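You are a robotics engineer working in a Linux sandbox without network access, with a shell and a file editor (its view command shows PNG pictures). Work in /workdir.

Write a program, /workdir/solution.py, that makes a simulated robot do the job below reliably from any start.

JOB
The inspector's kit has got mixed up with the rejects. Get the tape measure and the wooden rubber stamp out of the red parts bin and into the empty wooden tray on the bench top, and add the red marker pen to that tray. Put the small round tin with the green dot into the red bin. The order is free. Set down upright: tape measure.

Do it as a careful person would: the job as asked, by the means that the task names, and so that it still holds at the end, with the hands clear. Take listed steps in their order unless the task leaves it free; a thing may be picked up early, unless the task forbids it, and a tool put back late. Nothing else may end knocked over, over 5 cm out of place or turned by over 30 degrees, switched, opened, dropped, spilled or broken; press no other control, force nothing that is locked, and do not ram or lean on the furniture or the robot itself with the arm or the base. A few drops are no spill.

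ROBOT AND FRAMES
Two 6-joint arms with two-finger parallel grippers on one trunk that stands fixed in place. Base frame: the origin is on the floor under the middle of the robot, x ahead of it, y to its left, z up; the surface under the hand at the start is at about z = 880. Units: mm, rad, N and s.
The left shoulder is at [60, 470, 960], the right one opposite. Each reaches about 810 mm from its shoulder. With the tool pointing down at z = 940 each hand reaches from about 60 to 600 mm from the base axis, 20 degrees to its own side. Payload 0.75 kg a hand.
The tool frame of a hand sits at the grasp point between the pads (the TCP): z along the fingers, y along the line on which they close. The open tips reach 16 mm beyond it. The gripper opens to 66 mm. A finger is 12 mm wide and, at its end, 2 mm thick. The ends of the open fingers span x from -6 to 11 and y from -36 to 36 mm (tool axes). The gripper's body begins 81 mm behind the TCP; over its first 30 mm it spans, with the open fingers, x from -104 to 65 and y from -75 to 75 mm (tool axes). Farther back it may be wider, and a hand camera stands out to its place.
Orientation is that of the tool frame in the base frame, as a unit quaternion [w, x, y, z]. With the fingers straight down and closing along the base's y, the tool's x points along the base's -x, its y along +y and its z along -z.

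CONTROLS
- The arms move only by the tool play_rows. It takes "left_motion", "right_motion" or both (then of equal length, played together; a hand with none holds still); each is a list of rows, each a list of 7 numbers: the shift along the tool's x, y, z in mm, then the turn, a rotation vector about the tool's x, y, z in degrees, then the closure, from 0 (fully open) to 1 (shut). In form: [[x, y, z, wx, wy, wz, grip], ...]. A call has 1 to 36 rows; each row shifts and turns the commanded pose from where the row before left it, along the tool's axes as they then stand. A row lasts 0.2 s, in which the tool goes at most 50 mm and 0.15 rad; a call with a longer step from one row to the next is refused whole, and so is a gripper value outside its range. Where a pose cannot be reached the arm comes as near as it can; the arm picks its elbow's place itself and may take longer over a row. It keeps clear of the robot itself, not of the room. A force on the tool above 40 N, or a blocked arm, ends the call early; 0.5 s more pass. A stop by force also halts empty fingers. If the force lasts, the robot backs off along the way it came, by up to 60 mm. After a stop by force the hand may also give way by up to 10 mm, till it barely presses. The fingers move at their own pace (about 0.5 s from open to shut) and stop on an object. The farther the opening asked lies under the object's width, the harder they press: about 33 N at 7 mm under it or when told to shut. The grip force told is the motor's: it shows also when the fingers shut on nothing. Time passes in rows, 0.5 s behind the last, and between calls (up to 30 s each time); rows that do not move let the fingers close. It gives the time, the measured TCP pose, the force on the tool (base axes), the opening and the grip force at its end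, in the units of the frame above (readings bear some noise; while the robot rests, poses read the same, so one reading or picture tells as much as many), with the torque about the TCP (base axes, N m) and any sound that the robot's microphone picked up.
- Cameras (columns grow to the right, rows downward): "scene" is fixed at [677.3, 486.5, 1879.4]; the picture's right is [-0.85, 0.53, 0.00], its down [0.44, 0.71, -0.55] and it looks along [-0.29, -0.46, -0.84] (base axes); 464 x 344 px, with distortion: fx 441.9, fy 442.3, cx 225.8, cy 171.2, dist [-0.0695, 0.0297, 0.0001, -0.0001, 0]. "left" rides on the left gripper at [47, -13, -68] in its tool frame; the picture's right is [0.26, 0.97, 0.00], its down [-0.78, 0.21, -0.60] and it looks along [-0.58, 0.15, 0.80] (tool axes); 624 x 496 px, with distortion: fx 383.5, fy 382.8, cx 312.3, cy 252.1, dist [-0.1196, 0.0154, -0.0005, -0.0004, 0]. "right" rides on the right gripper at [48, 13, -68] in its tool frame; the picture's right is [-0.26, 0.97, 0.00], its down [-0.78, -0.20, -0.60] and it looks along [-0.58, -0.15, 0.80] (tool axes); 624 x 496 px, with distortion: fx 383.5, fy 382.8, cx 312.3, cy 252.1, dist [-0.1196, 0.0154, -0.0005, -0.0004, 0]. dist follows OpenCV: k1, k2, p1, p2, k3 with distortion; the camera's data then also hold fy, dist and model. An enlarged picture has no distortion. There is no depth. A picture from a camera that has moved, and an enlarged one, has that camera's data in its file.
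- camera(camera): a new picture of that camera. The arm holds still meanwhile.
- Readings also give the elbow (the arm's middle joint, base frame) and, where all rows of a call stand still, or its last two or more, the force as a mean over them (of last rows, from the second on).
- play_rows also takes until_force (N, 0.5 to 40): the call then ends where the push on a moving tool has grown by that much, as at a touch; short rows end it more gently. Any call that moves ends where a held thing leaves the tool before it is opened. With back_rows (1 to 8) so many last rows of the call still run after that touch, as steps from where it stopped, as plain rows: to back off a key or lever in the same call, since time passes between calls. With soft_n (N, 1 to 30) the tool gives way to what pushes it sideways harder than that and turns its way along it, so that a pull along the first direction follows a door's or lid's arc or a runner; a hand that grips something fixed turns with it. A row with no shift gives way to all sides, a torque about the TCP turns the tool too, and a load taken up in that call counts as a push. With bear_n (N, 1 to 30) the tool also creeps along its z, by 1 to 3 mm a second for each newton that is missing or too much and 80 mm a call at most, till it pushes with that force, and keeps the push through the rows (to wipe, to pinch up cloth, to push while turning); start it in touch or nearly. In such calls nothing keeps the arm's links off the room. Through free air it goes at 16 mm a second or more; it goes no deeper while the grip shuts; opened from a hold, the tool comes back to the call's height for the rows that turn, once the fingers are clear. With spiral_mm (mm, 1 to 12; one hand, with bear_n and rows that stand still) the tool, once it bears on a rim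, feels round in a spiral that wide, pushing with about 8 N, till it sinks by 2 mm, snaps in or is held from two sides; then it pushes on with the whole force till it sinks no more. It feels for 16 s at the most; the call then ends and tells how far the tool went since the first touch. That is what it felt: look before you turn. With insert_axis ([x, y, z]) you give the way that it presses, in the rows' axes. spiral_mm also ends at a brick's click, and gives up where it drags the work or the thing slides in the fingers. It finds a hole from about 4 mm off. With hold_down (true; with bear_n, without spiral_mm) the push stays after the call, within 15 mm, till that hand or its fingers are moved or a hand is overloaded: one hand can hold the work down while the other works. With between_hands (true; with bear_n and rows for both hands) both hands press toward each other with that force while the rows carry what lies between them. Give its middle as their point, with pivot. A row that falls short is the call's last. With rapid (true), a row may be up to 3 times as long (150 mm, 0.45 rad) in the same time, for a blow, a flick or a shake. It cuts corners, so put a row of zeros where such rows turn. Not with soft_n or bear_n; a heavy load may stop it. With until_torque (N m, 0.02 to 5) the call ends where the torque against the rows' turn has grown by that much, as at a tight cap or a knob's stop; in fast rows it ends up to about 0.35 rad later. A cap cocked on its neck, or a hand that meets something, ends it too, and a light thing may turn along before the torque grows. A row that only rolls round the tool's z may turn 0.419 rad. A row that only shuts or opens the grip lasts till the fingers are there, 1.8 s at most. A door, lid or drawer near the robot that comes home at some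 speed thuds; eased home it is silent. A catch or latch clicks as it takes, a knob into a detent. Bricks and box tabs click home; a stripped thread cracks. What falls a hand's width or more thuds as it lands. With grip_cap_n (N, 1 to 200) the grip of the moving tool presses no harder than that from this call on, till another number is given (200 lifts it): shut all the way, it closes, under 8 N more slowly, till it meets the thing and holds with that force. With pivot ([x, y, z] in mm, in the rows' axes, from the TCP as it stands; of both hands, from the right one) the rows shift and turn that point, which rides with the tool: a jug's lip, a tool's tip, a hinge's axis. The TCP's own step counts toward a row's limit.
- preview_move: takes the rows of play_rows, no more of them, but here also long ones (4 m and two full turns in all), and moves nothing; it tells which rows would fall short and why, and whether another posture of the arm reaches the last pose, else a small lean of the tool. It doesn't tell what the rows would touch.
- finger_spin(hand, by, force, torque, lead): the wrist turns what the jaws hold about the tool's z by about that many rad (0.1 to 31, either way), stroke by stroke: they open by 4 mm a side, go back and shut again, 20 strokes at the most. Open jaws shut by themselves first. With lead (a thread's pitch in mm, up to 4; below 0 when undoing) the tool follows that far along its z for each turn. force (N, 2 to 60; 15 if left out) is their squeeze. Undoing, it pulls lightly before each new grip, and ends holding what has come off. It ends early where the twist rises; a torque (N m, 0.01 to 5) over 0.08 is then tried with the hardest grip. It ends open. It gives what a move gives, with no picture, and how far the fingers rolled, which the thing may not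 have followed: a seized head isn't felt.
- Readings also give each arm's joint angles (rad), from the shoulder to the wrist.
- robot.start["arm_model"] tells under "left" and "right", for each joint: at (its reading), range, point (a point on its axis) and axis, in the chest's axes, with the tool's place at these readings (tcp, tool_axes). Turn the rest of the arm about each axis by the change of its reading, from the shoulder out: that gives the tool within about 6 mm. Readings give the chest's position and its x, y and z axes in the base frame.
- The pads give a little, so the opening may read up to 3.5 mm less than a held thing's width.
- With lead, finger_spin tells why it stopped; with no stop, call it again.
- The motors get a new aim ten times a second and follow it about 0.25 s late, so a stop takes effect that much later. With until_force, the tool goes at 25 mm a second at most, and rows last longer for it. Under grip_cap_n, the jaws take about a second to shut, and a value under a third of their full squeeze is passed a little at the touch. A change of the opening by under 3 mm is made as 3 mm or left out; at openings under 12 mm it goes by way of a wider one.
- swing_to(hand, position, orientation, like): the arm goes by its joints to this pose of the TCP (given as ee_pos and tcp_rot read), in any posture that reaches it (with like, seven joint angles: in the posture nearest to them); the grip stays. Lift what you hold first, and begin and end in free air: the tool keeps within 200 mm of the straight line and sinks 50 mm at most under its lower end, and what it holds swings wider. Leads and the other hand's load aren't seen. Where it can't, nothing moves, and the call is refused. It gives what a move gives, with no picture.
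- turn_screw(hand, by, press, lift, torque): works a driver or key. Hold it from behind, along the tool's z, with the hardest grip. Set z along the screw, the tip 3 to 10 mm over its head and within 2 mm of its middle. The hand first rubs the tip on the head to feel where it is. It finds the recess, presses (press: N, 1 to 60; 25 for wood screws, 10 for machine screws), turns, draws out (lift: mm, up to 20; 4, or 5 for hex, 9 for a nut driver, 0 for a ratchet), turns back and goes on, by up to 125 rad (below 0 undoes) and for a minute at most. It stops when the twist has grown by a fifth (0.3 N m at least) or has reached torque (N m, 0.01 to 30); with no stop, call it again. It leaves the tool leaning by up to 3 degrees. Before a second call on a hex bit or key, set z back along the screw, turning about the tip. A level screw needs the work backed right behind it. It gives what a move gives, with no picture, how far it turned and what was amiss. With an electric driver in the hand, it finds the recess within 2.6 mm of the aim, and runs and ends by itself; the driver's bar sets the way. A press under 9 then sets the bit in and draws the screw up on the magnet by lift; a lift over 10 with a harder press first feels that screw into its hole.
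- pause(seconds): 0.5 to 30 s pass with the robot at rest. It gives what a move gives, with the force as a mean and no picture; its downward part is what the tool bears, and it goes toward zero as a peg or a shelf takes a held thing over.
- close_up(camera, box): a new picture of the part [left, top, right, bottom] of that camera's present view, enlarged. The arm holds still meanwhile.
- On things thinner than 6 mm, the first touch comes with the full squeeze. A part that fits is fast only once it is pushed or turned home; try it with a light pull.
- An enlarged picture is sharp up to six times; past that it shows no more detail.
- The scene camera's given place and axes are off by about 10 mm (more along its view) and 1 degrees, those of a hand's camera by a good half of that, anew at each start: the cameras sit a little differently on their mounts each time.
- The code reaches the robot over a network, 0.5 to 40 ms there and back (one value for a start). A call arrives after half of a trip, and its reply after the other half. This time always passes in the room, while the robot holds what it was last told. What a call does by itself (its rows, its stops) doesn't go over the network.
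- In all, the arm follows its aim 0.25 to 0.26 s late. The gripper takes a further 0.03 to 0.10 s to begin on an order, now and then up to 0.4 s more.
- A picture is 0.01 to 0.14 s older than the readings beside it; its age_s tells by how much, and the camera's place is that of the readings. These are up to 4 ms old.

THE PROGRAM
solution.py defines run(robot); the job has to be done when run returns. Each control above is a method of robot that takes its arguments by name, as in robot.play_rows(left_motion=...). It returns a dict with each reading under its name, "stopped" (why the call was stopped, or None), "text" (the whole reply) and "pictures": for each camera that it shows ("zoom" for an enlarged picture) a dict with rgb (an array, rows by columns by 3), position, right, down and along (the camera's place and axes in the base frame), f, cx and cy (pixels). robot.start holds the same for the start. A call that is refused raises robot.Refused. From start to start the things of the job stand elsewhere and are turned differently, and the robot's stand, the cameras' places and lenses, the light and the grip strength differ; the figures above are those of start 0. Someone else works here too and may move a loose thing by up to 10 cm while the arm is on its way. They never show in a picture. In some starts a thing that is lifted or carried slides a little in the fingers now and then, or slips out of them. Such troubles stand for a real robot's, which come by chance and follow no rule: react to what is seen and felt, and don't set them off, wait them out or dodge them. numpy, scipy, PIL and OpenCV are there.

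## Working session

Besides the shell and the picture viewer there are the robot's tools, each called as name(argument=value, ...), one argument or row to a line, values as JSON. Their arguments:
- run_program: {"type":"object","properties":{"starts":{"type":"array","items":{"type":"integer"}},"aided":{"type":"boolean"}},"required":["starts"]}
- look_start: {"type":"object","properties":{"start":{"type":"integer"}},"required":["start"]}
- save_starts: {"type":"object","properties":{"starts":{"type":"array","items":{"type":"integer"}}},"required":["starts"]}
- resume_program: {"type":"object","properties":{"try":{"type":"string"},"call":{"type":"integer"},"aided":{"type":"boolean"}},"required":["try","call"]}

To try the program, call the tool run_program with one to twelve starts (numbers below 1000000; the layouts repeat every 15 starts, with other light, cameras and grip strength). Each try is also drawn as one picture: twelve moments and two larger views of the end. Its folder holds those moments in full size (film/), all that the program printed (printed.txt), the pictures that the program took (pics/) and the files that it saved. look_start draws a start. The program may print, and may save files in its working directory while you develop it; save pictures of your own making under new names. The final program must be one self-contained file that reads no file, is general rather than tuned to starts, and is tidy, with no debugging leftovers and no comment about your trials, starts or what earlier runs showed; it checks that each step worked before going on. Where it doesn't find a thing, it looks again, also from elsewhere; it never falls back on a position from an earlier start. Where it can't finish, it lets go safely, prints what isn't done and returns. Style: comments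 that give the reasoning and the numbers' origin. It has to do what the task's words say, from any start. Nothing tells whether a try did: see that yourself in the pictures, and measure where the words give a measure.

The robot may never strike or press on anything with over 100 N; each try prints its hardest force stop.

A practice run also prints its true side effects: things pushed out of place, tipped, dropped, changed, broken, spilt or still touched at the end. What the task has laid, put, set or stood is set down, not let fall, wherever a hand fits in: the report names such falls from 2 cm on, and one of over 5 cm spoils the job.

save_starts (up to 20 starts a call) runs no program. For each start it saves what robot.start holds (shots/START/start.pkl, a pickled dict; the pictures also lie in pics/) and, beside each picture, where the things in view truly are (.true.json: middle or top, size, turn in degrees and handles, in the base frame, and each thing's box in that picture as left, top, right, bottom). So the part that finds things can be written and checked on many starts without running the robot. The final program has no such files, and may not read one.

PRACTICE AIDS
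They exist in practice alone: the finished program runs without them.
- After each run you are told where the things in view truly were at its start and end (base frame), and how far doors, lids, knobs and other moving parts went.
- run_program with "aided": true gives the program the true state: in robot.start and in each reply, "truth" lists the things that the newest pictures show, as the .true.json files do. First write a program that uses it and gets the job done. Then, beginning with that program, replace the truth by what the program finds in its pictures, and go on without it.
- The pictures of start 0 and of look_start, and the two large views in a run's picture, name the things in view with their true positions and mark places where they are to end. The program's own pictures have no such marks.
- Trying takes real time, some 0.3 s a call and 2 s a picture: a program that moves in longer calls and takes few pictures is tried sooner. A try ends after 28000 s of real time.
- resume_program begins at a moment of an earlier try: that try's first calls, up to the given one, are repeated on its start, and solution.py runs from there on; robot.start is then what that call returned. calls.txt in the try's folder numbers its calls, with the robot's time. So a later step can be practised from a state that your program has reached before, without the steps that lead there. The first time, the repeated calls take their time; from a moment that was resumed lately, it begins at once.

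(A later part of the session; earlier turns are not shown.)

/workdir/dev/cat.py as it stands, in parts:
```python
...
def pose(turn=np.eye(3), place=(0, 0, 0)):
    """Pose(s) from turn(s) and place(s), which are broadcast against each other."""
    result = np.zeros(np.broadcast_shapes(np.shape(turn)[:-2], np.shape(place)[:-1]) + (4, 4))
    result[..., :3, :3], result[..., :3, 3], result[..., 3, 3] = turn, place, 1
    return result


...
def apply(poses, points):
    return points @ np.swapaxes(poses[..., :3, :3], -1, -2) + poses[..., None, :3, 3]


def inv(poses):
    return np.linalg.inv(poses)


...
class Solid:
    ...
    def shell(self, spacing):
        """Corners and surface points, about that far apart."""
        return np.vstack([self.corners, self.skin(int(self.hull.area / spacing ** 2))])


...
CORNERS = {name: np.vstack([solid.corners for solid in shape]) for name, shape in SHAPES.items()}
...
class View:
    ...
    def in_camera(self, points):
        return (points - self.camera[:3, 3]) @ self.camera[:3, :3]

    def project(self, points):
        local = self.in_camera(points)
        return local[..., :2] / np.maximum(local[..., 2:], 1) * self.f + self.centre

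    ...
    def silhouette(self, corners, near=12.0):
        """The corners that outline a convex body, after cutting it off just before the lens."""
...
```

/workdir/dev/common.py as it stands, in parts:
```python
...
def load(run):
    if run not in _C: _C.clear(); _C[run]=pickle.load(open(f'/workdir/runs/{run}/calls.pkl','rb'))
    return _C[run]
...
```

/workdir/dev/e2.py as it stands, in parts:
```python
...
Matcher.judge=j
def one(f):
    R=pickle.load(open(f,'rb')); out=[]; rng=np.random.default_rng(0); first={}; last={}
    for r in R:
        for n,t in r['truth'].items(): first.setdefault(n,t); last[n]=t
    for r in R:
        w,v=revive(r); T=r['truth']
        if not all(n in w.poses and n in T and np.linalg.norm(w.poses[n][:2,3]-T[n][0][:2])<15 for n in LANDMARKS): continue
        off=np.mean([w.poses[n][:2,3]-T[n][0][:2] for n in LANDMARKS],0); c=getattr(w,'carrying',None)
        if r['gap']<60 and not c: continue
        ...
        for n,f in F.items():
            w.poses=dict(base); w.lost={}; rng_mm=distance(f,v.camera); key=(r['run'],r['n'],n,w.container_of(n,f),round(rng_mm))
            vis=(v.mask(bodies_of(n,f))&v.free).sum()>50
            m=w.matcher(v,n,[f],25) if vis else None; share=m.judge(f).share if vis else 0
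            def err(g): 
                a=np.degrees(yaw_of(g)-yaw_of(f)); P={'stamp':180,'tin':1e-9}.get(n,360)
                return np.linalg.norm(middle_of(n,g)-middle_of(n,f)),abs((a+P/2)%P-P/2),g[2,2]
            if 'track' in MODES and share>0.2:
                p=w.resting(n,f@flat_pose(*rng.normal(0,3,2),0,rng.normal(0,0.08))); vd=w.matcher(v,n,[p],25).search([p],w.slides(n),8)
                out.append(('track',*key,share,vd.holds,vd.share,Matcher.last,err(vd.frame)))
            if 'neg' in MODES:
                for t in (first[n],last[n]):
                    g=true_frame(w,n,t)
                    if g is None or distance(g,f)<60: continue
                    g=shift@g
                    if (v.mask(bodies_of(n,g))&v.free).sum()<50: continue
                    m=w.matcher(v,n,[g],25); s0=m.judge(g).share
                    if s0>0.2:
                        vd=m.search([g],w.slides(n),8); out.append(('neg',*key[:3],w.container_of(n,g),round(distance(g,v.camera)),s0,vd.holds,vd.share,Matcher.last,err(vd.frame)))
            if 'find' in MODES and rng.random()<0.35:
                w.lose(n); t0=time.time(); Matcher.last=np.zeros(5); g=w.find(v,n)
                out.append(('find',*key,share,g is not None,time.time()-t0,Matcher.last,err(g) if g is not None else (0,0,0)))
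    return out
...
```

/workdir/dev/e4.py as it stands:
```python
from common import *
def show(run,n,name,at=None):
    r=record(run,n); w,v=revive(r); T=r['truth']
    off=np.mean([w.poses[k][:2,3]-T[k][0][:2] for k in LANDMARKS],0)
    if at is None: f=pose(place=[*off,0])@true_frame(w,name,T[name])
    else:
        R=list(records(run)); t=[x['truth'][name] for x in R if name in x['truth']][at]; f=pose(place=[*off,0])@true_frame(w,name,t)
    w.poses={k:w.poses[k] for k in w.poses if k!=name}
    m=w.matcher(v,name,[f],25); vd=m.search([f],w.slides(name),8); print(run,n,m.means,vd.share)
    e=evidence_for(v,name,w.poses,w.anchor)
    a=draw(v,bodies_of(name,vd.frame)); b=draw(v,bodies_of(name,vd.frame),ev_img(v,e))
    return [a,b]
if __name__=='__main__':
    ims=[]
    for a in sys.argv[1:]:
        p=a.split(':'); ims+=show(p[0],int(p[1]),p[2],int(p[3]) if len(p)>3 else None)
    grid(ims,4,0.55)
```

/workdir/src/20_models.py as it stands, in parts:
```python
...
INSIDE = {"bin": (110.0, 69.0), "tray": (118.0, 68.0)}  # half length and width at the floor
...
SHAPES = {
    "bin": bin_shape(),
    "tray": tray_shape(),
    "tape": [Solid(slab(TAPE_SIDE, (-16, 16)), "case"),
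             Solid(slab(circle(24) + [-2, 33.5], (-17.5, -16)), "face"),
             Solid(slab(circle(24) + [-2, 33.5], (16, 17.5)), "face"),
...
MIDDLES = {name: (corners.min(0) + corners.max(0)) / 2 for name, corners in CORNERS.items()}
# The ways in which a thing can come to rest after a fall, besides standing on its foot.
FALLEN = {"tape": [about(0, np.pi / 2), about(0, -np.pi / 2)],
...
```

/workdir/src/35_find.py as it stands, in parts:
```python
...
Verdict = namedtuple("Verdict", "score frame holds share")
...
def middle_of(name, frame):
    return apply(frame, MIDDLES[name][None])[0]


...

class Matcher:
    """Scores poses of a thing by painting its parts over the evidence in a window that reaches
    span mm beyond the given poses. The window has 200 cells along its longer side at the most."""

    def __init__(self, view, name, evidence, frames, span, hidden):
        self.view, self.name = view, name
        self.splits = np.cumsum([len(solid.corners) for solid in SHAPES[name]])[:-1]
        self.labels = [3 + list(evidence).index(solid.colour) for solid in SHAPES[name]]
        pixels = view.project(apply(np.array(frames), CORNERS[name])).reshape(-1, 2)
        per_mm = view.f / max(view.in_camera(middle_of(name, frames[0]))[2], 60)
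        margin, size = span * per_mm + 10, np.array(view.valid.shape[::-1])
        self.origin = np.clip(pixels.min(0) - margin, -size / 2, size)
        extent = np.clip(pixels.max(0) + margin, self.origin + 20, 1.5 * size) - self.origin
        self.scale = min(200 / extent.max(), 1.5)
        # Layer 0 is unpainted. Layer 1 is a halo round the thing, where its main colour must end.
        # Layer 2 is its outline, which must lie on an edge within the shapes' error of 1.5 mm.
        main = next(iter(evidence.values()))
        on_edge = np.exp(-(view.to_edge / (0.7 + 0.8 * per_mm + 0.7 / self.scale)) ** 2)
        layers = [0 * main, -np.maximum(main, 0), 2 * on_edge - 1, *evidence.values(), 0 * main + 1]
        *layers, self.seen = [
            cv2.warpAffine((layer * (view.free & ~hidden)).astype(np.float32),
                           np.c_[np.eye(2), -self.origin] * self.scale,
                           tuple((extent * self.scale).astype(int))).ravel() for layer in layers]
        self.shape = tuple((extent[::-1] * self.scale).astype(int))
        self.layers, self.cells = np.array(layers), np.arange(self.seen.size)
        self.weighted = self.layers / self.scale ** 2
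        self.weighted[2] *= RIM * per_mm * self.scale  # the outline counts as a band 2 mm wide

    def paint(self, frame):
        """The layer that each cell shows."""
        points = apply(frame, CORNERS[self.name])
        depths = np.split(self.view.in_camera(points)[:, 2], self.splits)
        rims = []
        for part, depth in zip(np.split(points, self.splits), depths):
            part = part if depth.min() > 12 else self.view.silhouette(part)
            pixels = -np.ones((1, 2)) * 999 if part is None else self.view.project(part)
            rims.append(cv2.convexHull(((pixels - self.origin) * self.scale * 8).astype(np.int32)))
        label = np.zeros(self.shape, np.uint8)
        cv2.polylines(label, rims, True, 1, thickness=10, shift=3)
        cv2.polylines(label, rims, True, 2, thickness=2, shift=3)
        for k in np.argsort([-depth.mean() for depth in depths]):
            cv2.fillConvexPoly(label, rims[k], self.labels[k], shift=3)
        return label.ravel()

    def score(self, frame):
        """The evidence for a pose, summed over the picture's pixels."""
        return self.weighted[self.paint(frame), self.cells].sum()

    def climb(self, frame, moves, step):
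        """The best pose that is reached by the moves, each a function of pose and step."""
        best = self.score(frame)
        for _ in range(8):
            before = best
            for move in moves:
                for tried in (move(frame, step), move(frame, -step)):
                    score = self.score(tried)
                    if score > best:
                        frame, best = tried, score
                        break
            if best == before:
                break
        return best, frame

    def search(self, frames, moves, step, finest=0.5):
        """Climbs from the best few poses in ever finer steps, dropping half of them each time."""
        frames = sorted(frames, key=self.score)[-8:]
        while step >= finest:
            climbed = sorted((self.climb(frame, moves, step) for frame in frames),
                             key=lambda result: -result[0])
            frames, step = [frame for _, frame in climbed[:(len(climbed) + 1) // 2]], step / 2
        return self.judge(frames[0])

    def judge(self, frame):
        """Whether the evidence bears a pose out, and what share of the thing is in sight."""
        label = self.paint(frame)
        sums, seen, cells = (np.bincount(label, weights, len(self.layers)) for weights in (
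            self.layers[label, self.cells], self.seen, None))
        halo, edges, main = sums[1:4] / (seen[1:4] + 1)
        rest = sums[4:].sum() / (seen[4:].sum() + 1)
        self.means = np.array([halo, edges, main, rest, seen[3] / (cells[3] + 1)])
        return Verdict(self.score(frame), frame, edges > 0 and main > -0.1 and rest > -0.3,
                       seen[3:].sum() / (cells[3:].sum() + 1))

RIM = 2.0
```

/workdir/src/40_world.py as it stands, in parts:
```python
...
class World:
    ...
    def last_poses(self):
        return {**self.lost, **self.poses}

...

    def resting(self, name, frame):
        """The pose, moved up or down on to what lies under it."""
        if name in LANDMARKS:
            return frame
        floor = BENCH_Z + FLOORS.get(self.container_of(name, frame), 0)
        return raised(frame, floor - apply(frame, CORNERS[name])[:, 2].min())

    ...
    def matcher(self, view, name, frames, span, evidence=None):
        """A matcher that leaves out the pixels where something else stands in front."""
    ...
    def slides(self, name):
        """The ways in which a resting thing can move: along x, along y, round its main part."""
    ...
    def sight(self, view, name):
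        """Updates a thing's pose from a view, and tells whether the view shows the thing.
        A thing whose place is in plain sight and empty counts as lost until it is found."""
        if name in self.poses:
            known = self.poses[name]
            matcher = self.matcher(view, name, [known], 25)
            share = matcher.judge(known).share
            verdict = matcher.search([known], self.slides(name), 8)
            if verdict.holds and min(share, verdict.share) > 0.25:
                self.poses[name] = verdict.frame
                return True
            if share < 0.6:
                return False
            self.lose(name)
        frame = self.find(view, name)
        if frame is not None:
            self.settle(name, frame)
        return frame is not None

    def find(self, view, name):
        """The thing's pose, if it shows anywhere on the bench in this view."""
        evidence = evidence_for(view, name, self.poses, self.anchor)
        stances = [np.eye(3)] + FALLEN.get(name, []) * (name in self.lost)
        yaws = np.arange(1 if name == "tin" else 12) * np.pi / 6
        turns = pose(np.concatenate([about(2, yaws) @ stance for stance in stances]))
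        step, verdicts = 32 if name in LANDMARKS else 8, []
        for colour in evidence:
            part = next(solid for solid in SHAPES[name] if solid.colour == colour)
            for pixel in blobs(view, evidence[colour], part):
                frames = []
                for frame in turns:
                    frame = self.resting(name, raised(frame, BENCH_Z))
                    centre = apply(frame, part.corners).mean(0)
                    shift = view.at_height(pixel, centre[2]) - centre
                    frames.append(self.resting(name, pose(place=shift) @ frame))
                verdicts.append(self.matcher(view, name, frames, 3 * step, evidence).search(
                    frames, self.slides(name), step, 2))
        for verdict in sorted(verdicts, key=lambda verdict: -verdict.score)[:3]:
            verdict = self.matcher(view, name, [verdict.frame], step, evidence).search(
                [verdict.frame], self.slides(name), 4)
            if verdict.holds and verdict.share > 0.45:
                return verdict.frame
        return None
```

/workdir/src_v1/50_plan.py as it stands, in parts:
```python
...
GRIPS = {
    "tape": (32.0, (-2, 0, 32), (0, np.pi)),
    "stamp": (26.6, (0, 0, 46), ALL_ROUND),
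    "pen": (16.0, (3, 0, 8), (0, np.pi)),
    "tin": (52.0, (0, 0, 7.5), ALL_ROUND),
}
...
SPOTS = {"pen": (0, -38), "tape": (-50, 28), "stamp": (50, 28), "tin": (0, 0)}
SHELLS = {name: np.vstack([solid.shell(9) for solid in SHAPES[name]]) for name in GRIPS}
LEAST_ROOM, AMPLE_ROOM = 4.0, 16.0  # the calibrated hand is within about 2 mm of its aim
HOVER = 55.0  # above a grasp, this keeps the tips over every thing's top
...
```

View /workdir/viz/a.png

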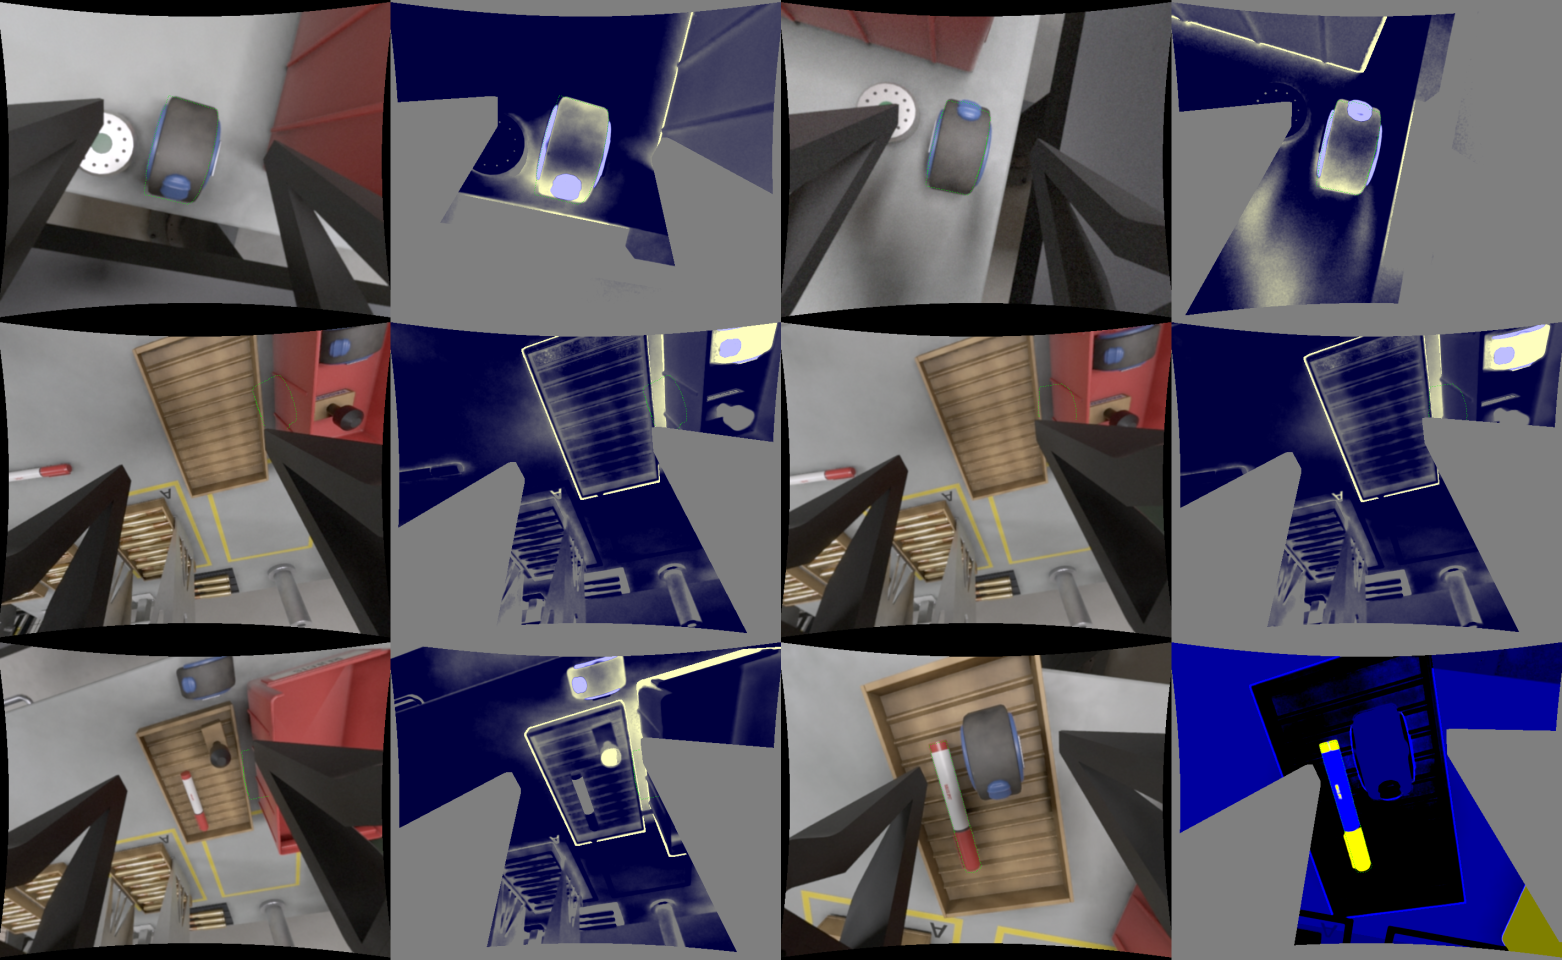

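```bash
cd /workdir/dev; python3 - <<'EOF'
import pickle,numpy as np
np.set_printoptions(suppress=True,linewidth=200,precision=2)
res=pickle.load(open('res_track_neg.pkl','rb'))
for n in ('tape','stamp','pen','tin'):
  R=[r for r in res if r[0]=='track' and r[3]==n and min(r[6],r[8])>0.25]
  k=3 if n=='tape' else 2
  print(n,'lowest telltale')
  for r in sorted(R,key=lambda r:r[9][k])[:9]: print('    ',r[1],r[2],r[4],r[5],round(r[6],2),round(r[8],2),r[9][1:],np.array(r[10]))
  R=[r for r in res if r[0]=='neg' and r[3]==n and min(r[6],r[8])>0.25]
  print(n,'neg highest')
  for r in sorted(R,key=lambda r:-r[9][k])[:4]: print('    ',r[1],r[2],r[4],r[5],round(r[6],2),round(r[8],2),r[9][1:])
EOF
```

```text
tape lowest telltale
     010_start14 89 bin 171 1.0 1.0 [ 0.37  0.45 -0.09  1.  ] [8.59 8.93 1.  ]
     010_start14 81 bin 216 1.0 1.0 [ 0.53  0.63 -0.06  1.  ] [2.08 4.5  1.  ]
     010_start14 77 bin 216 1.0 1.0 [ 0.51  0.69 -0.02  1.  ] [2.19 2.06 1.  ]
     010_start0 62 bin 165 0.54 0.58 [0.28 0.18 0.   0.6 ] [ 5.12 10.65  1.  ]
     010_start14 109 bin 246 0.27 0.27 [0.69 0.7  0.   0.29] [0.58 2.26 1.  ]
     012_start29 107 tray 184 0.43 0.42 [0.72 0.48 0.   0.45] [1.38 5.94 1.  ]
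     010_start10 155 None 427 1.0 1.0 [0.24 0.24 0.04 1.  ] [10.82  6.58  1.  ]
     012_start29 102 tray 211 0.9 0.86 [0.53 0.61 0.07 0.85] [3.5  0.65 1.  ]
     013_start33 23 bin 410 0.28 0.27 [0.8  0.78 0.15 0.26] [7.97 4.32 1.  ]
tape neg highest
     013_start36 120 bin 362 0.78 0.53 [-0.13  0.28  0.07  0.46]
     012_start18 6 tray 526 1.0 1.0 [-0.12 -0.16  0.05  1.  ]
     012_start15 218 bin 154 0.53 0.99 [ 0.45 -0.1   0.    0.99]
     012_start17 15 tray 327 1.0 0.4 [-0.01 -0.13  0.    0.4 ]
stamp lowest telltale
     012_start26 151 tray 353 0.41 0.39 [ 0.62  0.   -0.    0.  ] [1.11 1.25 1.  ]
     013_start34 17 bin 425 0.32 0.26 [0.75 0.   0.72 0.  ] [6.01 4.28 1.  ]
     012_start26 58 bin 179 0.58 0.54 [0.49 0.03 0.68 0.33] [2.8  0.42 1.  ]
     013_start36 59 bin 153 0.35 0.25 [0.86 0.03 0.81 0.03] [12.63  3.77  1.  ]
     012_start26 49 bin 210 0.38 0.35 [0.29 0.09 0.7  0.29] [1.13 1.24 1.  ]
     012_start17 58 bin 166 0.41 0.34 [0.89 0.11 0.83 0.05] [3.72 0.8  1.  ]
     013_start33 17 bin 422 0.3 0.29 [0.36 0.11 0.37 0.31] [4.12 2.44 1.  ]
     012_start29 65 bin 180 0.44 0.34 [0.62 0.14 0.71 0.06] [9.62 4.41 1.  ]
     013_start31 57 bin 156 0.32 0.28 [0.89 0.15 0.85 0.03] [2.25 1.87 1.  ]
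stamp neg highest
     013_start16 38 tray 116 0.34 0.31 [ 0.28  0.48 -0.    0.04]
     010_start0 20 tray 412 0.33 0.35 [0.3  0.   0.15 0.  ]
     010_start0 23 tray 419 0.33 0.35 [0.4  0.   0.25 0.  ]
     012_start16 48 tray 131 0.34 0.31 [0.35 0.   0.   0.09]
pen lowest telltale
     012_start20 6 None 455 0.58 0.58 [-0.1  -0.99  0.25  0.08] [18.68  2.82  1.  ]
     013_start35 78 tray 197 0.32 0.45 [ 0.54 -0.98  0.56  0.05] [18.8   0.96  1.  ]
     013_start32 69 tray 131 0.27 0.27 [ 0.75 -0.96  0.79  0.01] [3.81 1.97 1.  ]
     013_start16 106 tray 212 0.54 0.63 [ 0.46 -0.61  0.76  0.31] [14.83  5.52  1.  ]
     012_start18 172 tray 405 0.44 0.45 [ 0.42 -0.55  0.86  0.  ] [2.54 1.85 1.  ]
     013_start35 74 tray 131 0.37 0.38 [ 0.42 -0.02  0.65  0.05] [4.47 8.99 1.  ]
     012_start15 222 tray 409 0.4 0.4 [0.57 0.   0.88 0.  ] [11.68  3.34  1.  ]
     012_start19 26 None 114 0.3 0.32 [0.73 0.   0.15 0.  ] [3.84 3.41 1.  ]
     012_start29 111 tray 258 0.26 0.29 [0.61 0.   0.85 0.  ] [3.58 3.54 1.  ]
pen neg highest
     012_start16 78 None 859 1.0 0.65 [-0.52  0.05  0.18  0.36]
     010_start10 16 None 165 0.64 0.3 [-0.98  0.    0.25  0.  ]
     010_start10 28 None 162 0.63 0.29 [-0.97  0.    0.25  0.  ]
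     013_start16 42 None 267 0.34 0.43 [-0.99  0.    0.25  0.  ]
tin lowest telltale
     010_start3 160 None 865 0.47 0.33 [ 0.59 -0.61  0.27  0.03] [7.73 0.   1.  ]
     012_start20 6 None 956 0.47 0.34 [ 0.55 -0.58  0.27  0.02] [8.35 0.   1.  ]
     010_start3 117 None 863 0.48 0.38 [ 0.58 -0.28  0.23  0.17] [6.48 0.   1.  ]
     010_start10 149 None 211 0.52 0.48 [ 0.58  0.   -0.01  0.  ] [3.55 0.   1.  ]
     010_start14 120 None 503 0.27 0.32 [0.53 0.   0.18 0.  ] [4.21 0.   1.  ]
     012_start26 11 None 405 0.42 0.36 [ 0.32  0.   -0.02  0.  ] [9.56 0.   1.  ]
     010_start14 180 None 344 1.0 1.0 [ 0.54  0.31 -0.02  1.  ] [4.85 0.   1.  ]
     013_start33 23 None 346 1.0 1.0 [ 0.82  0.33 -0.    1.  ] [0.73 0.   1.  ]
     013_start36 172 None 635 0.68 0.56 [0.2  0.37 0.13 0.99] [7.77 0.   1.  ]
tin neg highest
     012_start18 137 None 89 1.0 0.31 [-0.61  0.    0.    0.  ]
     013_start36 230 None 427 0.28 0.28 [-0.99  0.    0.    0.  ]
     013_start36 272 None 635 0.68 0.54 [-0.99 -0.99  0.17  0.99]
     013_start36 278 None 444 1.0 1.0 [-1. -1.  0.  1.]
```

```bash
cd /workdir; python3 - <<'EOF'
import re
p='src/35_find.py'; s=open(p).read()
a=s.index('    def judge(self, frame):'); 
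s=s[:a]+'''    def judge(self, frame):
        """Whether the evidence bears a pose out, and what share of the thing is in sight. The
        limits lie between the means found at the things' places and those at empty places."""
        label = self.paint(frame)
        sums, seen, cells = (np.bincount(label, weights, len(self.layers)) for weights in (
            self.layers[label, self.cells], self.seen, None))
        edges, main = sums[2:4] / (seen[2:4] + 1)
        rest = sums[4:].sum() / (seen[4:].sum() + 1)
        self.means = np.array([0, edges, main, rest, seen[3] / (cells[3] + 1)])
        if self.name in LANDMARKS:
            holds = main > 0.5
        else:
            holds = main > -0.15 and min(edges, rest) > -0.35 and main + edges + rest > 0.6
        share = min(seen[3:].sum() / (cells[3:].sum() + 1), 1.5 * seen[3] / (cells[3] + 1))
        return Verdict(self.score(frame), frame, holds, share)


'''
s=s.replace("self.weighted[2] *= RIM * per_mm * self.scale","self.weighted[2] *= 2 * per_mm * self.scale")
open(p,'w').write(s)
p='src/40_world.py'; s=open(p).read()
s=s.replace('''    def resting(self, name, frame):''','''    def share_inside(self, name, frame, container):
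        """How much of a thing in this pose lies between the container's walls."""
        local = apply(inv(self.last_poses[container]) @ frame, SHELLS[name])
        return (np.abs(local[:, :2]) < np.add(INSIDE[container], 4)).all(1).mean()

    def is_possible(self, name, frame):
        """A dark gap between walls can look like a tall thing, but none stands across a wall."""
        return name not in ("tape", "stamp") or not any(
            0.1 < self.share_inside(name, frame, container) < 0.85
            for container in LANDMARKS if container in self.poses)

    def resting(self, name, frame):''')
s=s.replace('''            if verdict.holds and min(share, verdict.share) > 0.25:''','''            if (verdict.holds and min(share, verdict.share) > 0.25
                    and self.is_possible(name, verdict.frame)):''')
s=s.replace('''        for verdict in sorted(verdicts, key=lambda verdict: -verdict.score)[:3]:
''','''        verdicts = [verdict for verdict in verdicts if self.is_possible(name, verdict.frame)]
        for verdict in sorted(verdicts, key=lambda verdict: -verdict.score)[:3]:
''')
s=s.replace("if verdict.holds and verdict.share > 0.45:","if verdict.holds and verdict.share > 0.55:")
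open(p,'w').write(s)
p='src/20_models.py'; s=open(p).read()
s=s.replace('''# The ways in which a thing can come to rest''','''SHELLS = {name: np.vstack([solid.shell(9) for solid in shape]) for name, shape in SHAPES.items()}
# The ways in which a thing can come to rest''')
open(p,'w').write(s)
p='src/50_plan.py'; s=open(p).read()
s=s.replace('''SHELLS = {name: np.vstack([solid.shell(9) for solid in SHAPES[name]]) for name in GRIPS}\n''','')
open(p,'w').write(s)
p='dev/e2.py'; s=open(p).read()
s=s.replace("out.append(('track',*key,share,vd.holds,","out.append(('track',*key,share,vd.holds and w.is_possible(n,vd.frame),").replace("s0,vd.holds,","s0,vd.holds and w.is_possible(n,vd.frame),")
open(p,'w').write(s)
EOF
cd dev; cat > e3.py <<'EOF'
import pickle,sys,numpy as np
np.set_printoptions(suppress=True,linewidth=200,precision=2)
res=pickle.load(open(sys.argv[1],'rb'))
for n in ('tape','stamp','pen','tin'):
    R=[r for r in res if r[0]=='track' and r[3]==n]
    if R:
        bad=[r for r in R if r[6]>0.6 and not (r[7] and r[8]>0.25)]; off=[r for r in R if r[7] and min(r[6],r[8])>0.25 and r[5]<300 and (r[10][0]>12 or r[10][1]>15)]
        print(n,'track',len(R),'lost',len(bad),'off',len(off))
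        for r in (bad+off)[:7]: print('    ',r[1],r[2],r[4],r[5],round(r[6],2),r[7],round(r[8],2),r[9][1:],np.array(r[10]))
    R=[r for r in res if r[0]=='neg' and r[3]==n]
    if R:
        bad=[r for r in R if r[7] and min(r[6],r[8])>0.25]; print(n,'neg',len(R),'false',len(bad))
        for r in bad[:6]: print('    ',r[1],r[2],r[4],r[5],round(r[6],2),round(r[8],2),r[9][1:])
    R=[r for r in res if r[0]=='find' and r[3]==n]
    if R:
        miss=[r for r in R if r[6]>0.8 and not r[7]]; wrong=[r for r in R if r[7] and (r[10][0]>25 or r[10][1]>25 or r[10][2]<0.9)]
        print(n,'find',len(R),'visible',sum(r[6]>0.8 for r in R),'missed',len(miss),'wrong',len(wrong),f'time {np.mean([r[8] for r in R]):.2f} max {max(r[8] for r in R):.1f}')
        for r in miss[:6]+wrong[:10]: print('    ',r[1],r[2],r[4],r[5],round(r[6],2),r[7],r[9][1:],np.array(r[10]))
EOF
export OMP_NUM_THREADS=1; time python3 e2.py track,neg,find && python3 e3.py res_track_neg_find.pkl
```

```text
2102
tape track 219 lost 1 off 5
     013_start30 60 bin 185 0.71 False 0.55 [0.33 0.69 0.   0.57] [58.28  4.73  1.  ]
     010_start0 144 None 129 0.56 True 0.64 [0.12 0.67 0.3  0.64] [ 8.48 17.85  1.  ]
     012_start15 128 None 213 1.0 True 1.0 [-0.11  0.53  0.22  1.  ] [30.53 10.33  1.  ]
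     012_start20 99 tray 177 0.37 True 0.41 [0.35 0.81 0.96 0.36] [ 4.71 15.9   1.  ]
     013_start33 66 bin 178 0.87 True 0.8 [0.29 0.4  0.53 0.81] [ 6.6  15.11  1.  ]
     013_start33 69 bin 190 0.53 True 0.59 [0.12 0.39 0.48 0.57] [13.45 16.49  1.  ]
tape neg 158 false 0
tape find 168 visible 57 missed 1 wrong 9 time 0.39 max 1.3
     010_start14 89 bin 171 1.0 False [0.64 0.6  0.   0.01] [0 0 0]
     010_start0 124 None 414 1.0 True [0.14 0.45 0.39 1.  ] [16.75 85.09  0.  ]
     010_start0 144 None 129 0.56 True [0.08 0.66 0.65 0.8 ] [ 37.79 110.18   1.  ]
     012_start15 128 None 213 1.0 True [-0.23  0.5   0.61  1.  ] [ 34.56 143.81   1.  ]
     012_start29 129 tray 354 0.94 True [0.49 0.7  0.4  0.94] [  1.01 170.75   1.  ]
     012_start29 136 tray 356 0.96 True [0.6  0.72 0.49 0.92] [  3.96 179.43   1.  ]
     012_start29 143 tray 355 0.97 True [0.52 0.68 0.44 0.95] [  2.29 176.2    1.  ]
     013_start30 52 bin 215 1.0 True [0.46 0.37 0.32 1.  ] [  0.55 177.26   1.  ]
     013_start30 109 None 184 1.0 True [0.03 0.47 0.45 1.  ] [ 16.71 169.31   0.  ]
     013_start33 66 bin 178 0.87 True [-0.12  0.38  0.5   0.87] [  1.84 171.28   1.  ]
stamp track 195 lost 1 off 4
     012_start15 222 tray 367 0.92 False 0.93 [ 0.47  0.08 -0.06  1.  ] [6.5  9.78 1.  ]
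     010_start14 197 None 299 0.33 True 0.41 [-0.01  0.78  0.59  0.29] [ 5.16 21.37  1.  ]
     012_start16 65 bin 179 0.45 True 0.4 [0.12 0.39 0.62 0.27] [ 6.15 15.73  1.  ]
     012_start17 117 tray 221 1.0 True 1.0 [ 0.35  0.73 -0.03  1.  ] [ 0.34 16.32  1.  ]
     013_start16 57 bin 176 0.64 True 0.56 [0.24 0.15 0.71 0.38] [ 7.84 16.7   1.  ]
stamp neg 148 false 0
stamp find 196 visible 36 missed 0 wrong 9 time 0.59 max 1.1
     010_start3 163 tray 373 0.9 True [ 0.5   0.5  -0.11  1.  ] [ 1.47 28.95  1.  ]
     012_start15 93 tray 211 1.0 True [ 0.37  0.76 -0.05  1.  ] [ 1.06 89.54  1.  ]
     012_start15 172 tray 168 0.68 True [ 0.31  0.79 -0.01  0.54] [ 1.64 74.9   1.  ]
     012_start16 145 tray 265 0 True [0.11 0.43 0.43 0.82] [175.51  38.53   0.  ]
     012_start16 158 tray 286 0.03 True [-0.16  0.22  0.73  1.  ] [167.25  71.27  -0.3 ]
     012_start18 124 tray 228 1.0 True [ 0.56  0.67 -0.02  1.  ] [ 1.71 29.86  1.  ]
     012_start26 106 tray 213 1.0 True [ 0.32  0.76 -0.04  1.  ] [ 0.79 75.09  1.  ]
     013_start31 70 bin 296 0 True [ 0.43  0.23 -0.02  0.92] [215.7   68.59  -0.3 ]
     013_start35 149 tray 348 1.0 True [ 0.27  0.49 -0.    1.  ] [ 0.82 44.37  1.  ]
pen track 224 lost 2 off 1
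     012_start20 22 None 163 0.63 False 0.85 [-0.42  0.59  0.19  0.67] [12.73 14.81  1.  ]
     013_start30 145 tray 200 0.89 False 0.9 [ 0.24 -0.43  0.63  0.71] [7.71 8.95 1.  ]
     010_start0 30 None 98 0.53 True 0.55 [0.47 0.86 0.19 0.86] [13.01  1.25  1.  ]
pen neg 117 false 0
pen find 164 visible 24 missed 0 wrong 2 time 0.54 max 1.2
     012_start26 45 tray 152 0.44 True [ 0.35 -0.14  0.83  1.  ] [ 39.43 177.64   1.  ]
     012_start29 35 None 105 0.49 True [-0.2   0.59  0.25  1.  ] [101.31 179.64   1.  ]
tin track 179 lost 3 off 0
     010_start0 136 None 138 1.0 False 0.96 [ 0.03  0.55 -0.02  1.  ] [8.16 0.   1.  ]
     012_start18 133 None 136 0.9 False 0.88 [-0.18  0.75 -0.02  1.  ] [0.9 0.  1. ]
     012_start19 145 bin 144 1.0 False 1.0 [0.01 0.04 0.5  1.  ] [6.14 0.   1.  ]
tin neg 150 false 0
tin find 184 visible 37 missed 1 wrong 0 time 0.12 max 0.6
     013_start16 117 None 107 0.99 False [ 0.09  0.36 -0.02  1.  ] [0 0 0]
real	4m23.805s
user	8m13.862s
sys	0m1.857s
```

```bash
cd /workdir/dev; python3 e4.py 012_start15:128:tape 010_start0:124:tape 013_start30:109:tape 010_start0:144:tape 013_start30:60:tape 013_start33:69:tape 012_start19:145:tin 012_start18:133:tin 013_start30:145:pen 012_start20:22:pen
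```

```text
012_start15 128 [0.   0.69 0.39 0.92 1.  ] 0.9998363874345549
010_start0 124 [0.   0.23 0.27 0.7  1.  ] 0.9998757300857463
013_start30 109 [0.   0.65 0.58 0.95 1.  ] 0.9998425196850393
010_start0 144 [0.   0.11 0.62 0.73 0.35] 0.5228517469444646
013_start30 60 [0.   0.61 0.23 0.85 0.76] 0.7743224465448357
013_start33 69 [0.   0.21 0.39 0.85 0.56] 0.5795056468272529
012_start19 145 [0.   0.22 0.85 0.4  1.  ] 0.9998687147170802
012_start18 133 [ 0.   -0.3   0.89 -0.01  1.  ] 0.9040492226982636
013_start30 145 [0.   0.72 0.91 0.93 0.7 ] 0.899969936402376
012_start20 22 [0.   0.75 0.95 0.2  0.62] 0.6435025214792678
```

View /workdir/viz/a.png

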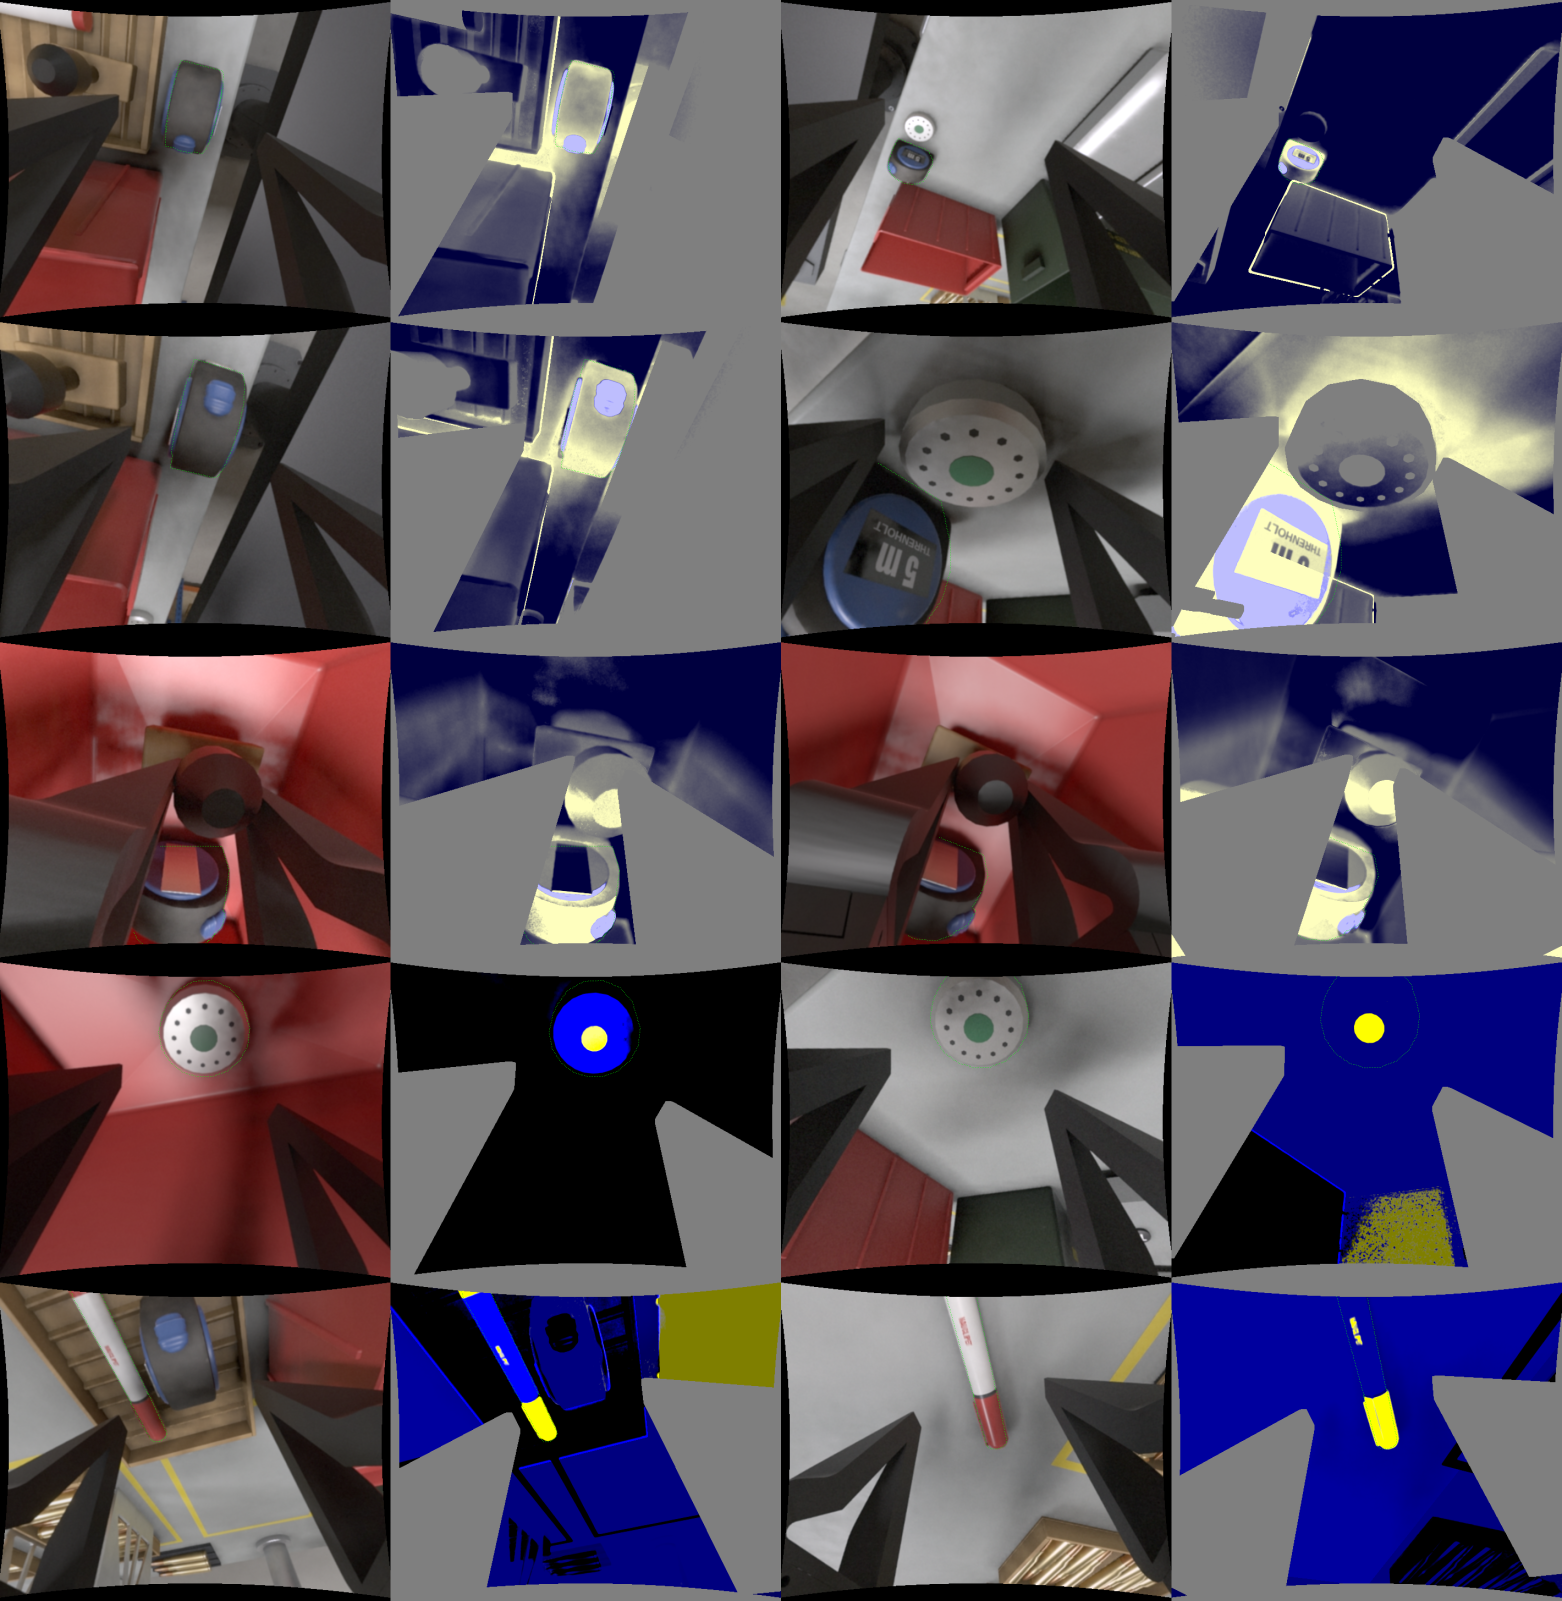

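```bash
cd /workdir; cp src/35_find.py /tmp/35_old.py; cp src/40_world.py /tmp/40_old.py; python3 - <<'EOF'
p='src/35_find.py'; s=open(p).read()
a=s.index('class Matcher:')
s=s[:a]+'''class Matcher:
    """Scores poses of a thing by painting its parts over the evidence in a window that reaches
    span mm beyond the given poses. The window has 200 cells along its longer side at the most."""

    def __init__(self, view, name, evidence, frames, span, hidden):
        self.view, self.name = view, name
        self.splits = np.cumsum([len(solid.corners) for solid in SHAPES[name]])[:-1]
        self.labels = [3 + list(evidence).index(solid.colour) for solid in SHAPES[name]]
        pixels = view.project(apply(np.array(frames), CORNERS[name])).reshape(-1, 2)
        per_mm = view.f / max(view.in_camera(middle_of(name, frames[0]))[2], 60)
        margin, size = span * per_mm + 10, np.array(view.valid.shape[::-1])
        self.origin = np.clip(pixels.min(0) - margin, -size / 2, size)
        extent = np.clip(pixels.max(0) + margin, self.origin + 20, 1.5 * size) - self.origin
        self.scale = min(200 / extent.max(), 1.5)
        self.shape = tuple((extent[::-1] * self.scale).astype(int))
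        # Layer 0 is unpainted. Layer 1 is a halo round the thing, where its main colour must end.
        # Layer 2 is its outline, which must lie on an edge within the shapes' error of 1.5 mm.
        # Layers 3 and 4 are its main and its second colour.
        main, second = [*evidence.values(), 0 * view.to_edge][:2]
        on_edge = np.exp(-(view.to_edge / (0.7 + 0.8 * per_mm + 0.7 / self.scale)) ** 2)
        layers = np.array([
            cv2.warpAffine((layer * (view.free & ~hidden)).astype(np.float32),
                           np.c_[np.eye(2), -self.origin] * self.scale, self.shape[::-1]).ravel()
            for layer in (1, -np.maximum(main, 0), 2 * on_edge - 1, main, second)])
        self.seen, self.layers = layers[0], layers

    def paint(self, frame):
        """The cells that the thing covers in a pose, and the layer that each of them shows."""
        points = apply(frame, CORNERS[self.name])
        depths = np.split(self.view.in_camera(points)[:, 2], self.splits)
        rims = []
        for part, depth in zip(np.split(points, self.splits), depths):
            part = part if depth.min() > 12 else self.view.silhouette(part)
            pixels = -np.ones((1, 2)) * 999 if part is None else self.view.project(part)
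            rims.append(cv2.convexHull(((pixels - self.origin) * self.scale * 8).astype(np.int32)))
        label = np.zeros(self.shape, np.uint8)
        cv2.polylines(label, rims, True, 1, thickness=10, shift=3)
        cv2.polylines(label, rims, True, 2, thickness=2, shift=3)
        for k in np.argsort([-depth.mean() for depth in depths]):
            cv2.fillConvexPoly(label, rims[k], self.labels[k], shift=3)
        cells = np.flatnonzero(label)
        return cells, label.ravel()[cells]

    def score(self, frame):
        """The evidence for a pose. Each layer counts by its mean, so that a large shadow does
        not outweigh a small coloured part; only parts that are very small count less."""
        cells, labels = self.paint(frame)
        sums, sizes = np.bincount(labels, self.layers[labels, cells], 5), np.bincount(labels, None, 5)
        sizes[3:] += sizes[3:].sum() // REG
        return sums / (sizes + 1) @ WEIGHTS

    def climb(self, frame, moves, step):
        """The best pose that is reached by the moves, each a function of pose and step."""
        best = self.score(frame)
        for _ in range(8):
            before = best
            for move in moves:
                for tried in (move(frame, step), move(frame, -step)):
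                    score = self.score(tried)
                    if score > best:
                        frame, best = tried, score
                        break
            if best == before:
                break
        return best, frame

    def search(self, frames, moves, step, finest=0.5):
        """Climbs from the best few poses in ever finer steps, dropping half of them each time."""
        frames = sorted(frames, key=self.score)[-8:]
        while step >= finest:
            climbed = sorted((self.climb(frame, moves, step) for frame in frames),
                             key=lambda result: -result[0])
            frames, step = [frame for _, frame in climbed[:(len(climbed) + 1) // 2]], step / 2
        return self.judge(frames[0])

    def judge(self, frame):
        """Whether the evidence bears a pose out, and what share of the thing is in sight. The
        limits lie between the means found at the things' places and those at empty places."""
        cells, labels = self.paint(frame)
        sums, seen, sizes = (np.bincount(labels, weights, 5) for weights in (
            self.layers[labels, cells], self.seen[cells], None))
        edges, main, second = sums[2:] / (seen[2:] + 1)
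        self.means = np.array([0, edges, main, second, seen[3] / (sizes[3] + 1)])
        if self.name in LANDMARKS:
            holds = main > 0.5
        else:
            holds = main > -0.15 and min(edges, second) > -0.35 and main + edges + second > 0.5
        share = min(seen[3:].sum() / (sizes[3:].sum() + 1), 1.5 * seen[3] / (sizes[3] + 1))
        return Verdict(self.score(frame), frame, holds, share)


REG = 8
WEIGHTS = np.array([0, 0.3, 0.5, 1, 0.7])
'''
open(p,'w').write(s)
p='src/40_world.py'; s=open(p).read()
s=s.replace('''            verdict = matcher.search([known], self.slides(name), 8)
''','''            seeds = [known]
            for move in self.slides(name):
                seeds += [move(seed, step) for seed in seeds for step in (-8, 8)]
            verdict = matcher.search(seeds, self.slides(name), 4)
''')
open(p,'w').write(s)
p='dev/e2.py'; s=open(p).read()
s=s.replace("vd=w.matcher(v,n,[p],25).search([p],w.slides(n),8)","vd=w.matcher(v,n,[p],25).search(seeds(w,n,p),w.slides(n),4)").replace("vd=m.search([g],w.slides(n),8)","vd=m.search(seeds(w,n,g),w.slides(n),4)")
s=s.replace("def one(f):","""def seeds(w,n,p):
    S=[p]
    for move in w.slides(n): S+=[move(s,st) for s in S for st in (-8,8)]
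    return S
def one(f):""")
open(p,'w').write(s)
p='dev/e3.py'; s=open(p).read()
s=s.replace("print(n,'track',len(R),'lost',len(bad),'off',len(off))","E=np.array([r[10] for r in R if r[7] and min(r[6],r[8])>0.25 and r[5]<300]); print(n,'track',len(R),'lost',len(bad),'off',len(off),np.percentile(E[:,0],(50,80,95)),np.percentile(E[:,1],(50,80,95)))")
s=s.replace("r[10][1]>25 or","(r[10][1]>25 and r[10][1]<(155 if n=='tape' else 999) and (n,r[4])!=('stamp','tray')) or")
open(p,'w').write(s)
EOF
cd dev; python3 e3.py res_track_neg_find.pkl | grep -v '^   '; cp res_track_neg_find.pkl res_old.pkl; export OMP_NUM_THREADS=1; time python3 e2.py track,neg,find && python3 e3.py res_track_neg_find.pkl
```

```text
tape track 219 lost 1 off 5 [2.21 4.43 6.75] [ 2.01  5.82 12.2 ]
tape neg 158 false 0
tape find 168 visible 57 missed 1 wrong 4 time 0.39 max 1.3
stamp track 195 lost 1 off 4 [1.29 2.77 6.06] [ 2.21  5.41 12.99]
stamp neg 148 false 0
stamp find 196 visible 36 missed 0 wrong 3 time 0.59 max 1.1
pen track 224 lost 2 off 1 [ 2.79  6.49 10.67] [0.83 1.25 2.72]
pen neg 117 false 0
pen find 164 visible 24 missed 0 wrong 2 time 0.54 max 1.2
tin track 179 lost 3 off 0 [2.6  3.99 5.91] [0. 0. 0.]
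tin neg 150 false 0
tin find 184 visible 37 missed 1 wrong 0 time 0.12 max 0.6
2102
tape track 219 lost 0 off 1 [2.29 4.35 6.72] [1.43 3.46 8.22]
     010_start0 144 None 129 0.56 True 0.75 [0.41 0.62 0.57 0.67] [12.62 10.89  1.  ]
tape neg 158 false 0
tape find 168 visible 57 missed 2 wrong 10 time 0.38 max 1.3
     010_start14 89 bin 171 1.0 False [0.28 0.75 0.36 0.8 ] [0 0 0]
     013_start33 66 bin 178 0.87 False [0.2  0.75 0.34 0.68] [0 0 0]
     010_start0 62 bin 165 0.54 True [0.2  0.24 0.07 0.75] [21.57 44.86  0.  ]
     010_start0 124 None 414 1.0 True [0.15 0.45 0.38 1.  ] [16.82 83.45  0.  ]
     010_start0 136 None 167 0.76 True [0.25 0.62 0.75 0.95] [ 5.56 75.27  1.  ]
     010_start0 144 None 129 0.56 True [0.08 0.7  0.66 0.98] [32.1  41.05  0.  ]
     010_start10 50 bin 180 0.85 True [0.56 0.42 0.3  0.87] [18.42 13.63  0.  ]
     010_start3 55 bin 175 0.68 True [0.32 0.17 0.39 0.82] [24.04  0.    0.  ]
     012_start15 128 None 213 1.0 True [-0.14  0.5   0.42  0.98] [ 26.63 178.73   1.  ]
     013_start30 52 bin 215 1.0 True [0.27 0.18 0.48 1.  ] [ 24.15 180.     0.  ]
     013_start30 90 bin 117 0.96 True [0.35 0.6  0.51 0.92] [33.3   0.82  0.  ]
     013_start33 35 bin 462 0 True [-0.08  0.46  0.14  0.7 ] [423.81  63.68   0.  ]
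stamp track 195 lost 0 off 0 [1.28 2.58 4.36] [1.5  4.18 7.16]
stamp neg 148 false 0
stamp find 196 visible 36 missed 0 wrong 7 time 0.55 max 1.2
     010_start3 163 tray 373 0.9 True [ 0.1   0.6  -0.15  1.  ] [28.12 29.36  0.  ]
     012_start16 96 bin 434 0 True [0.05 0.23 0.33 0.52] [135.59  45.27  -0.3 ]
     012_start16 145 tray 265 0 True [0.4  0.59 0.27 0.74] [177.29  30.63   0.  ]
     012_start16 158 tray 286 0.03 True [-0.11  0.24  0.73  1.  ] [166.89  78.64  -0.3 ]
     013_start30 116 tray 352 1.0 True [ 0.32  0.77 -0.01  1.  ] [14.83  1.55 -0.3 ]
     013_start31 70 bin 296 0 True [ 0.4   0.25 -0.03  0.9 ] [217.87  68.19  -0.3 ]
     013_start34 42 bin 283 0 True [ 0.42  0.1  -0.01  0.88] [234.78  75.27   1.  ]
pen track 224 lost 0 off 1 [2.47 5.94 9.08] [0.75 1.33 2.77]
     010_start0 30 None 98 0.53 True 0.55 [0.46 0.84 0.19 0.91] [13.45  1.25  1.  ]
pen neg 117 false 0
pen find 164 visible 24 missed 0 wrong 2 time 0.50 max 0.9
     010_start3 22 None 159 0.74 True [-0.29  0.63  0.25  0.96] [ 87.72 176.46   1.  ]
     012_start17 23 None 146 0.59 True [-0.17  0.66  0.25  1.  ] [ 90.61 177.74   1.  ]
tin track 179 lost 0 off 0 [2.69 3.98 5.9 ] [0. 0. 0.]
tin neg 150 false 0
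tin find 184 visible 37 missed 0 wrong 0 time 0.12 max 0.4
real	5m6.468s
user	9m42.429s
sys	0m2.234s
```

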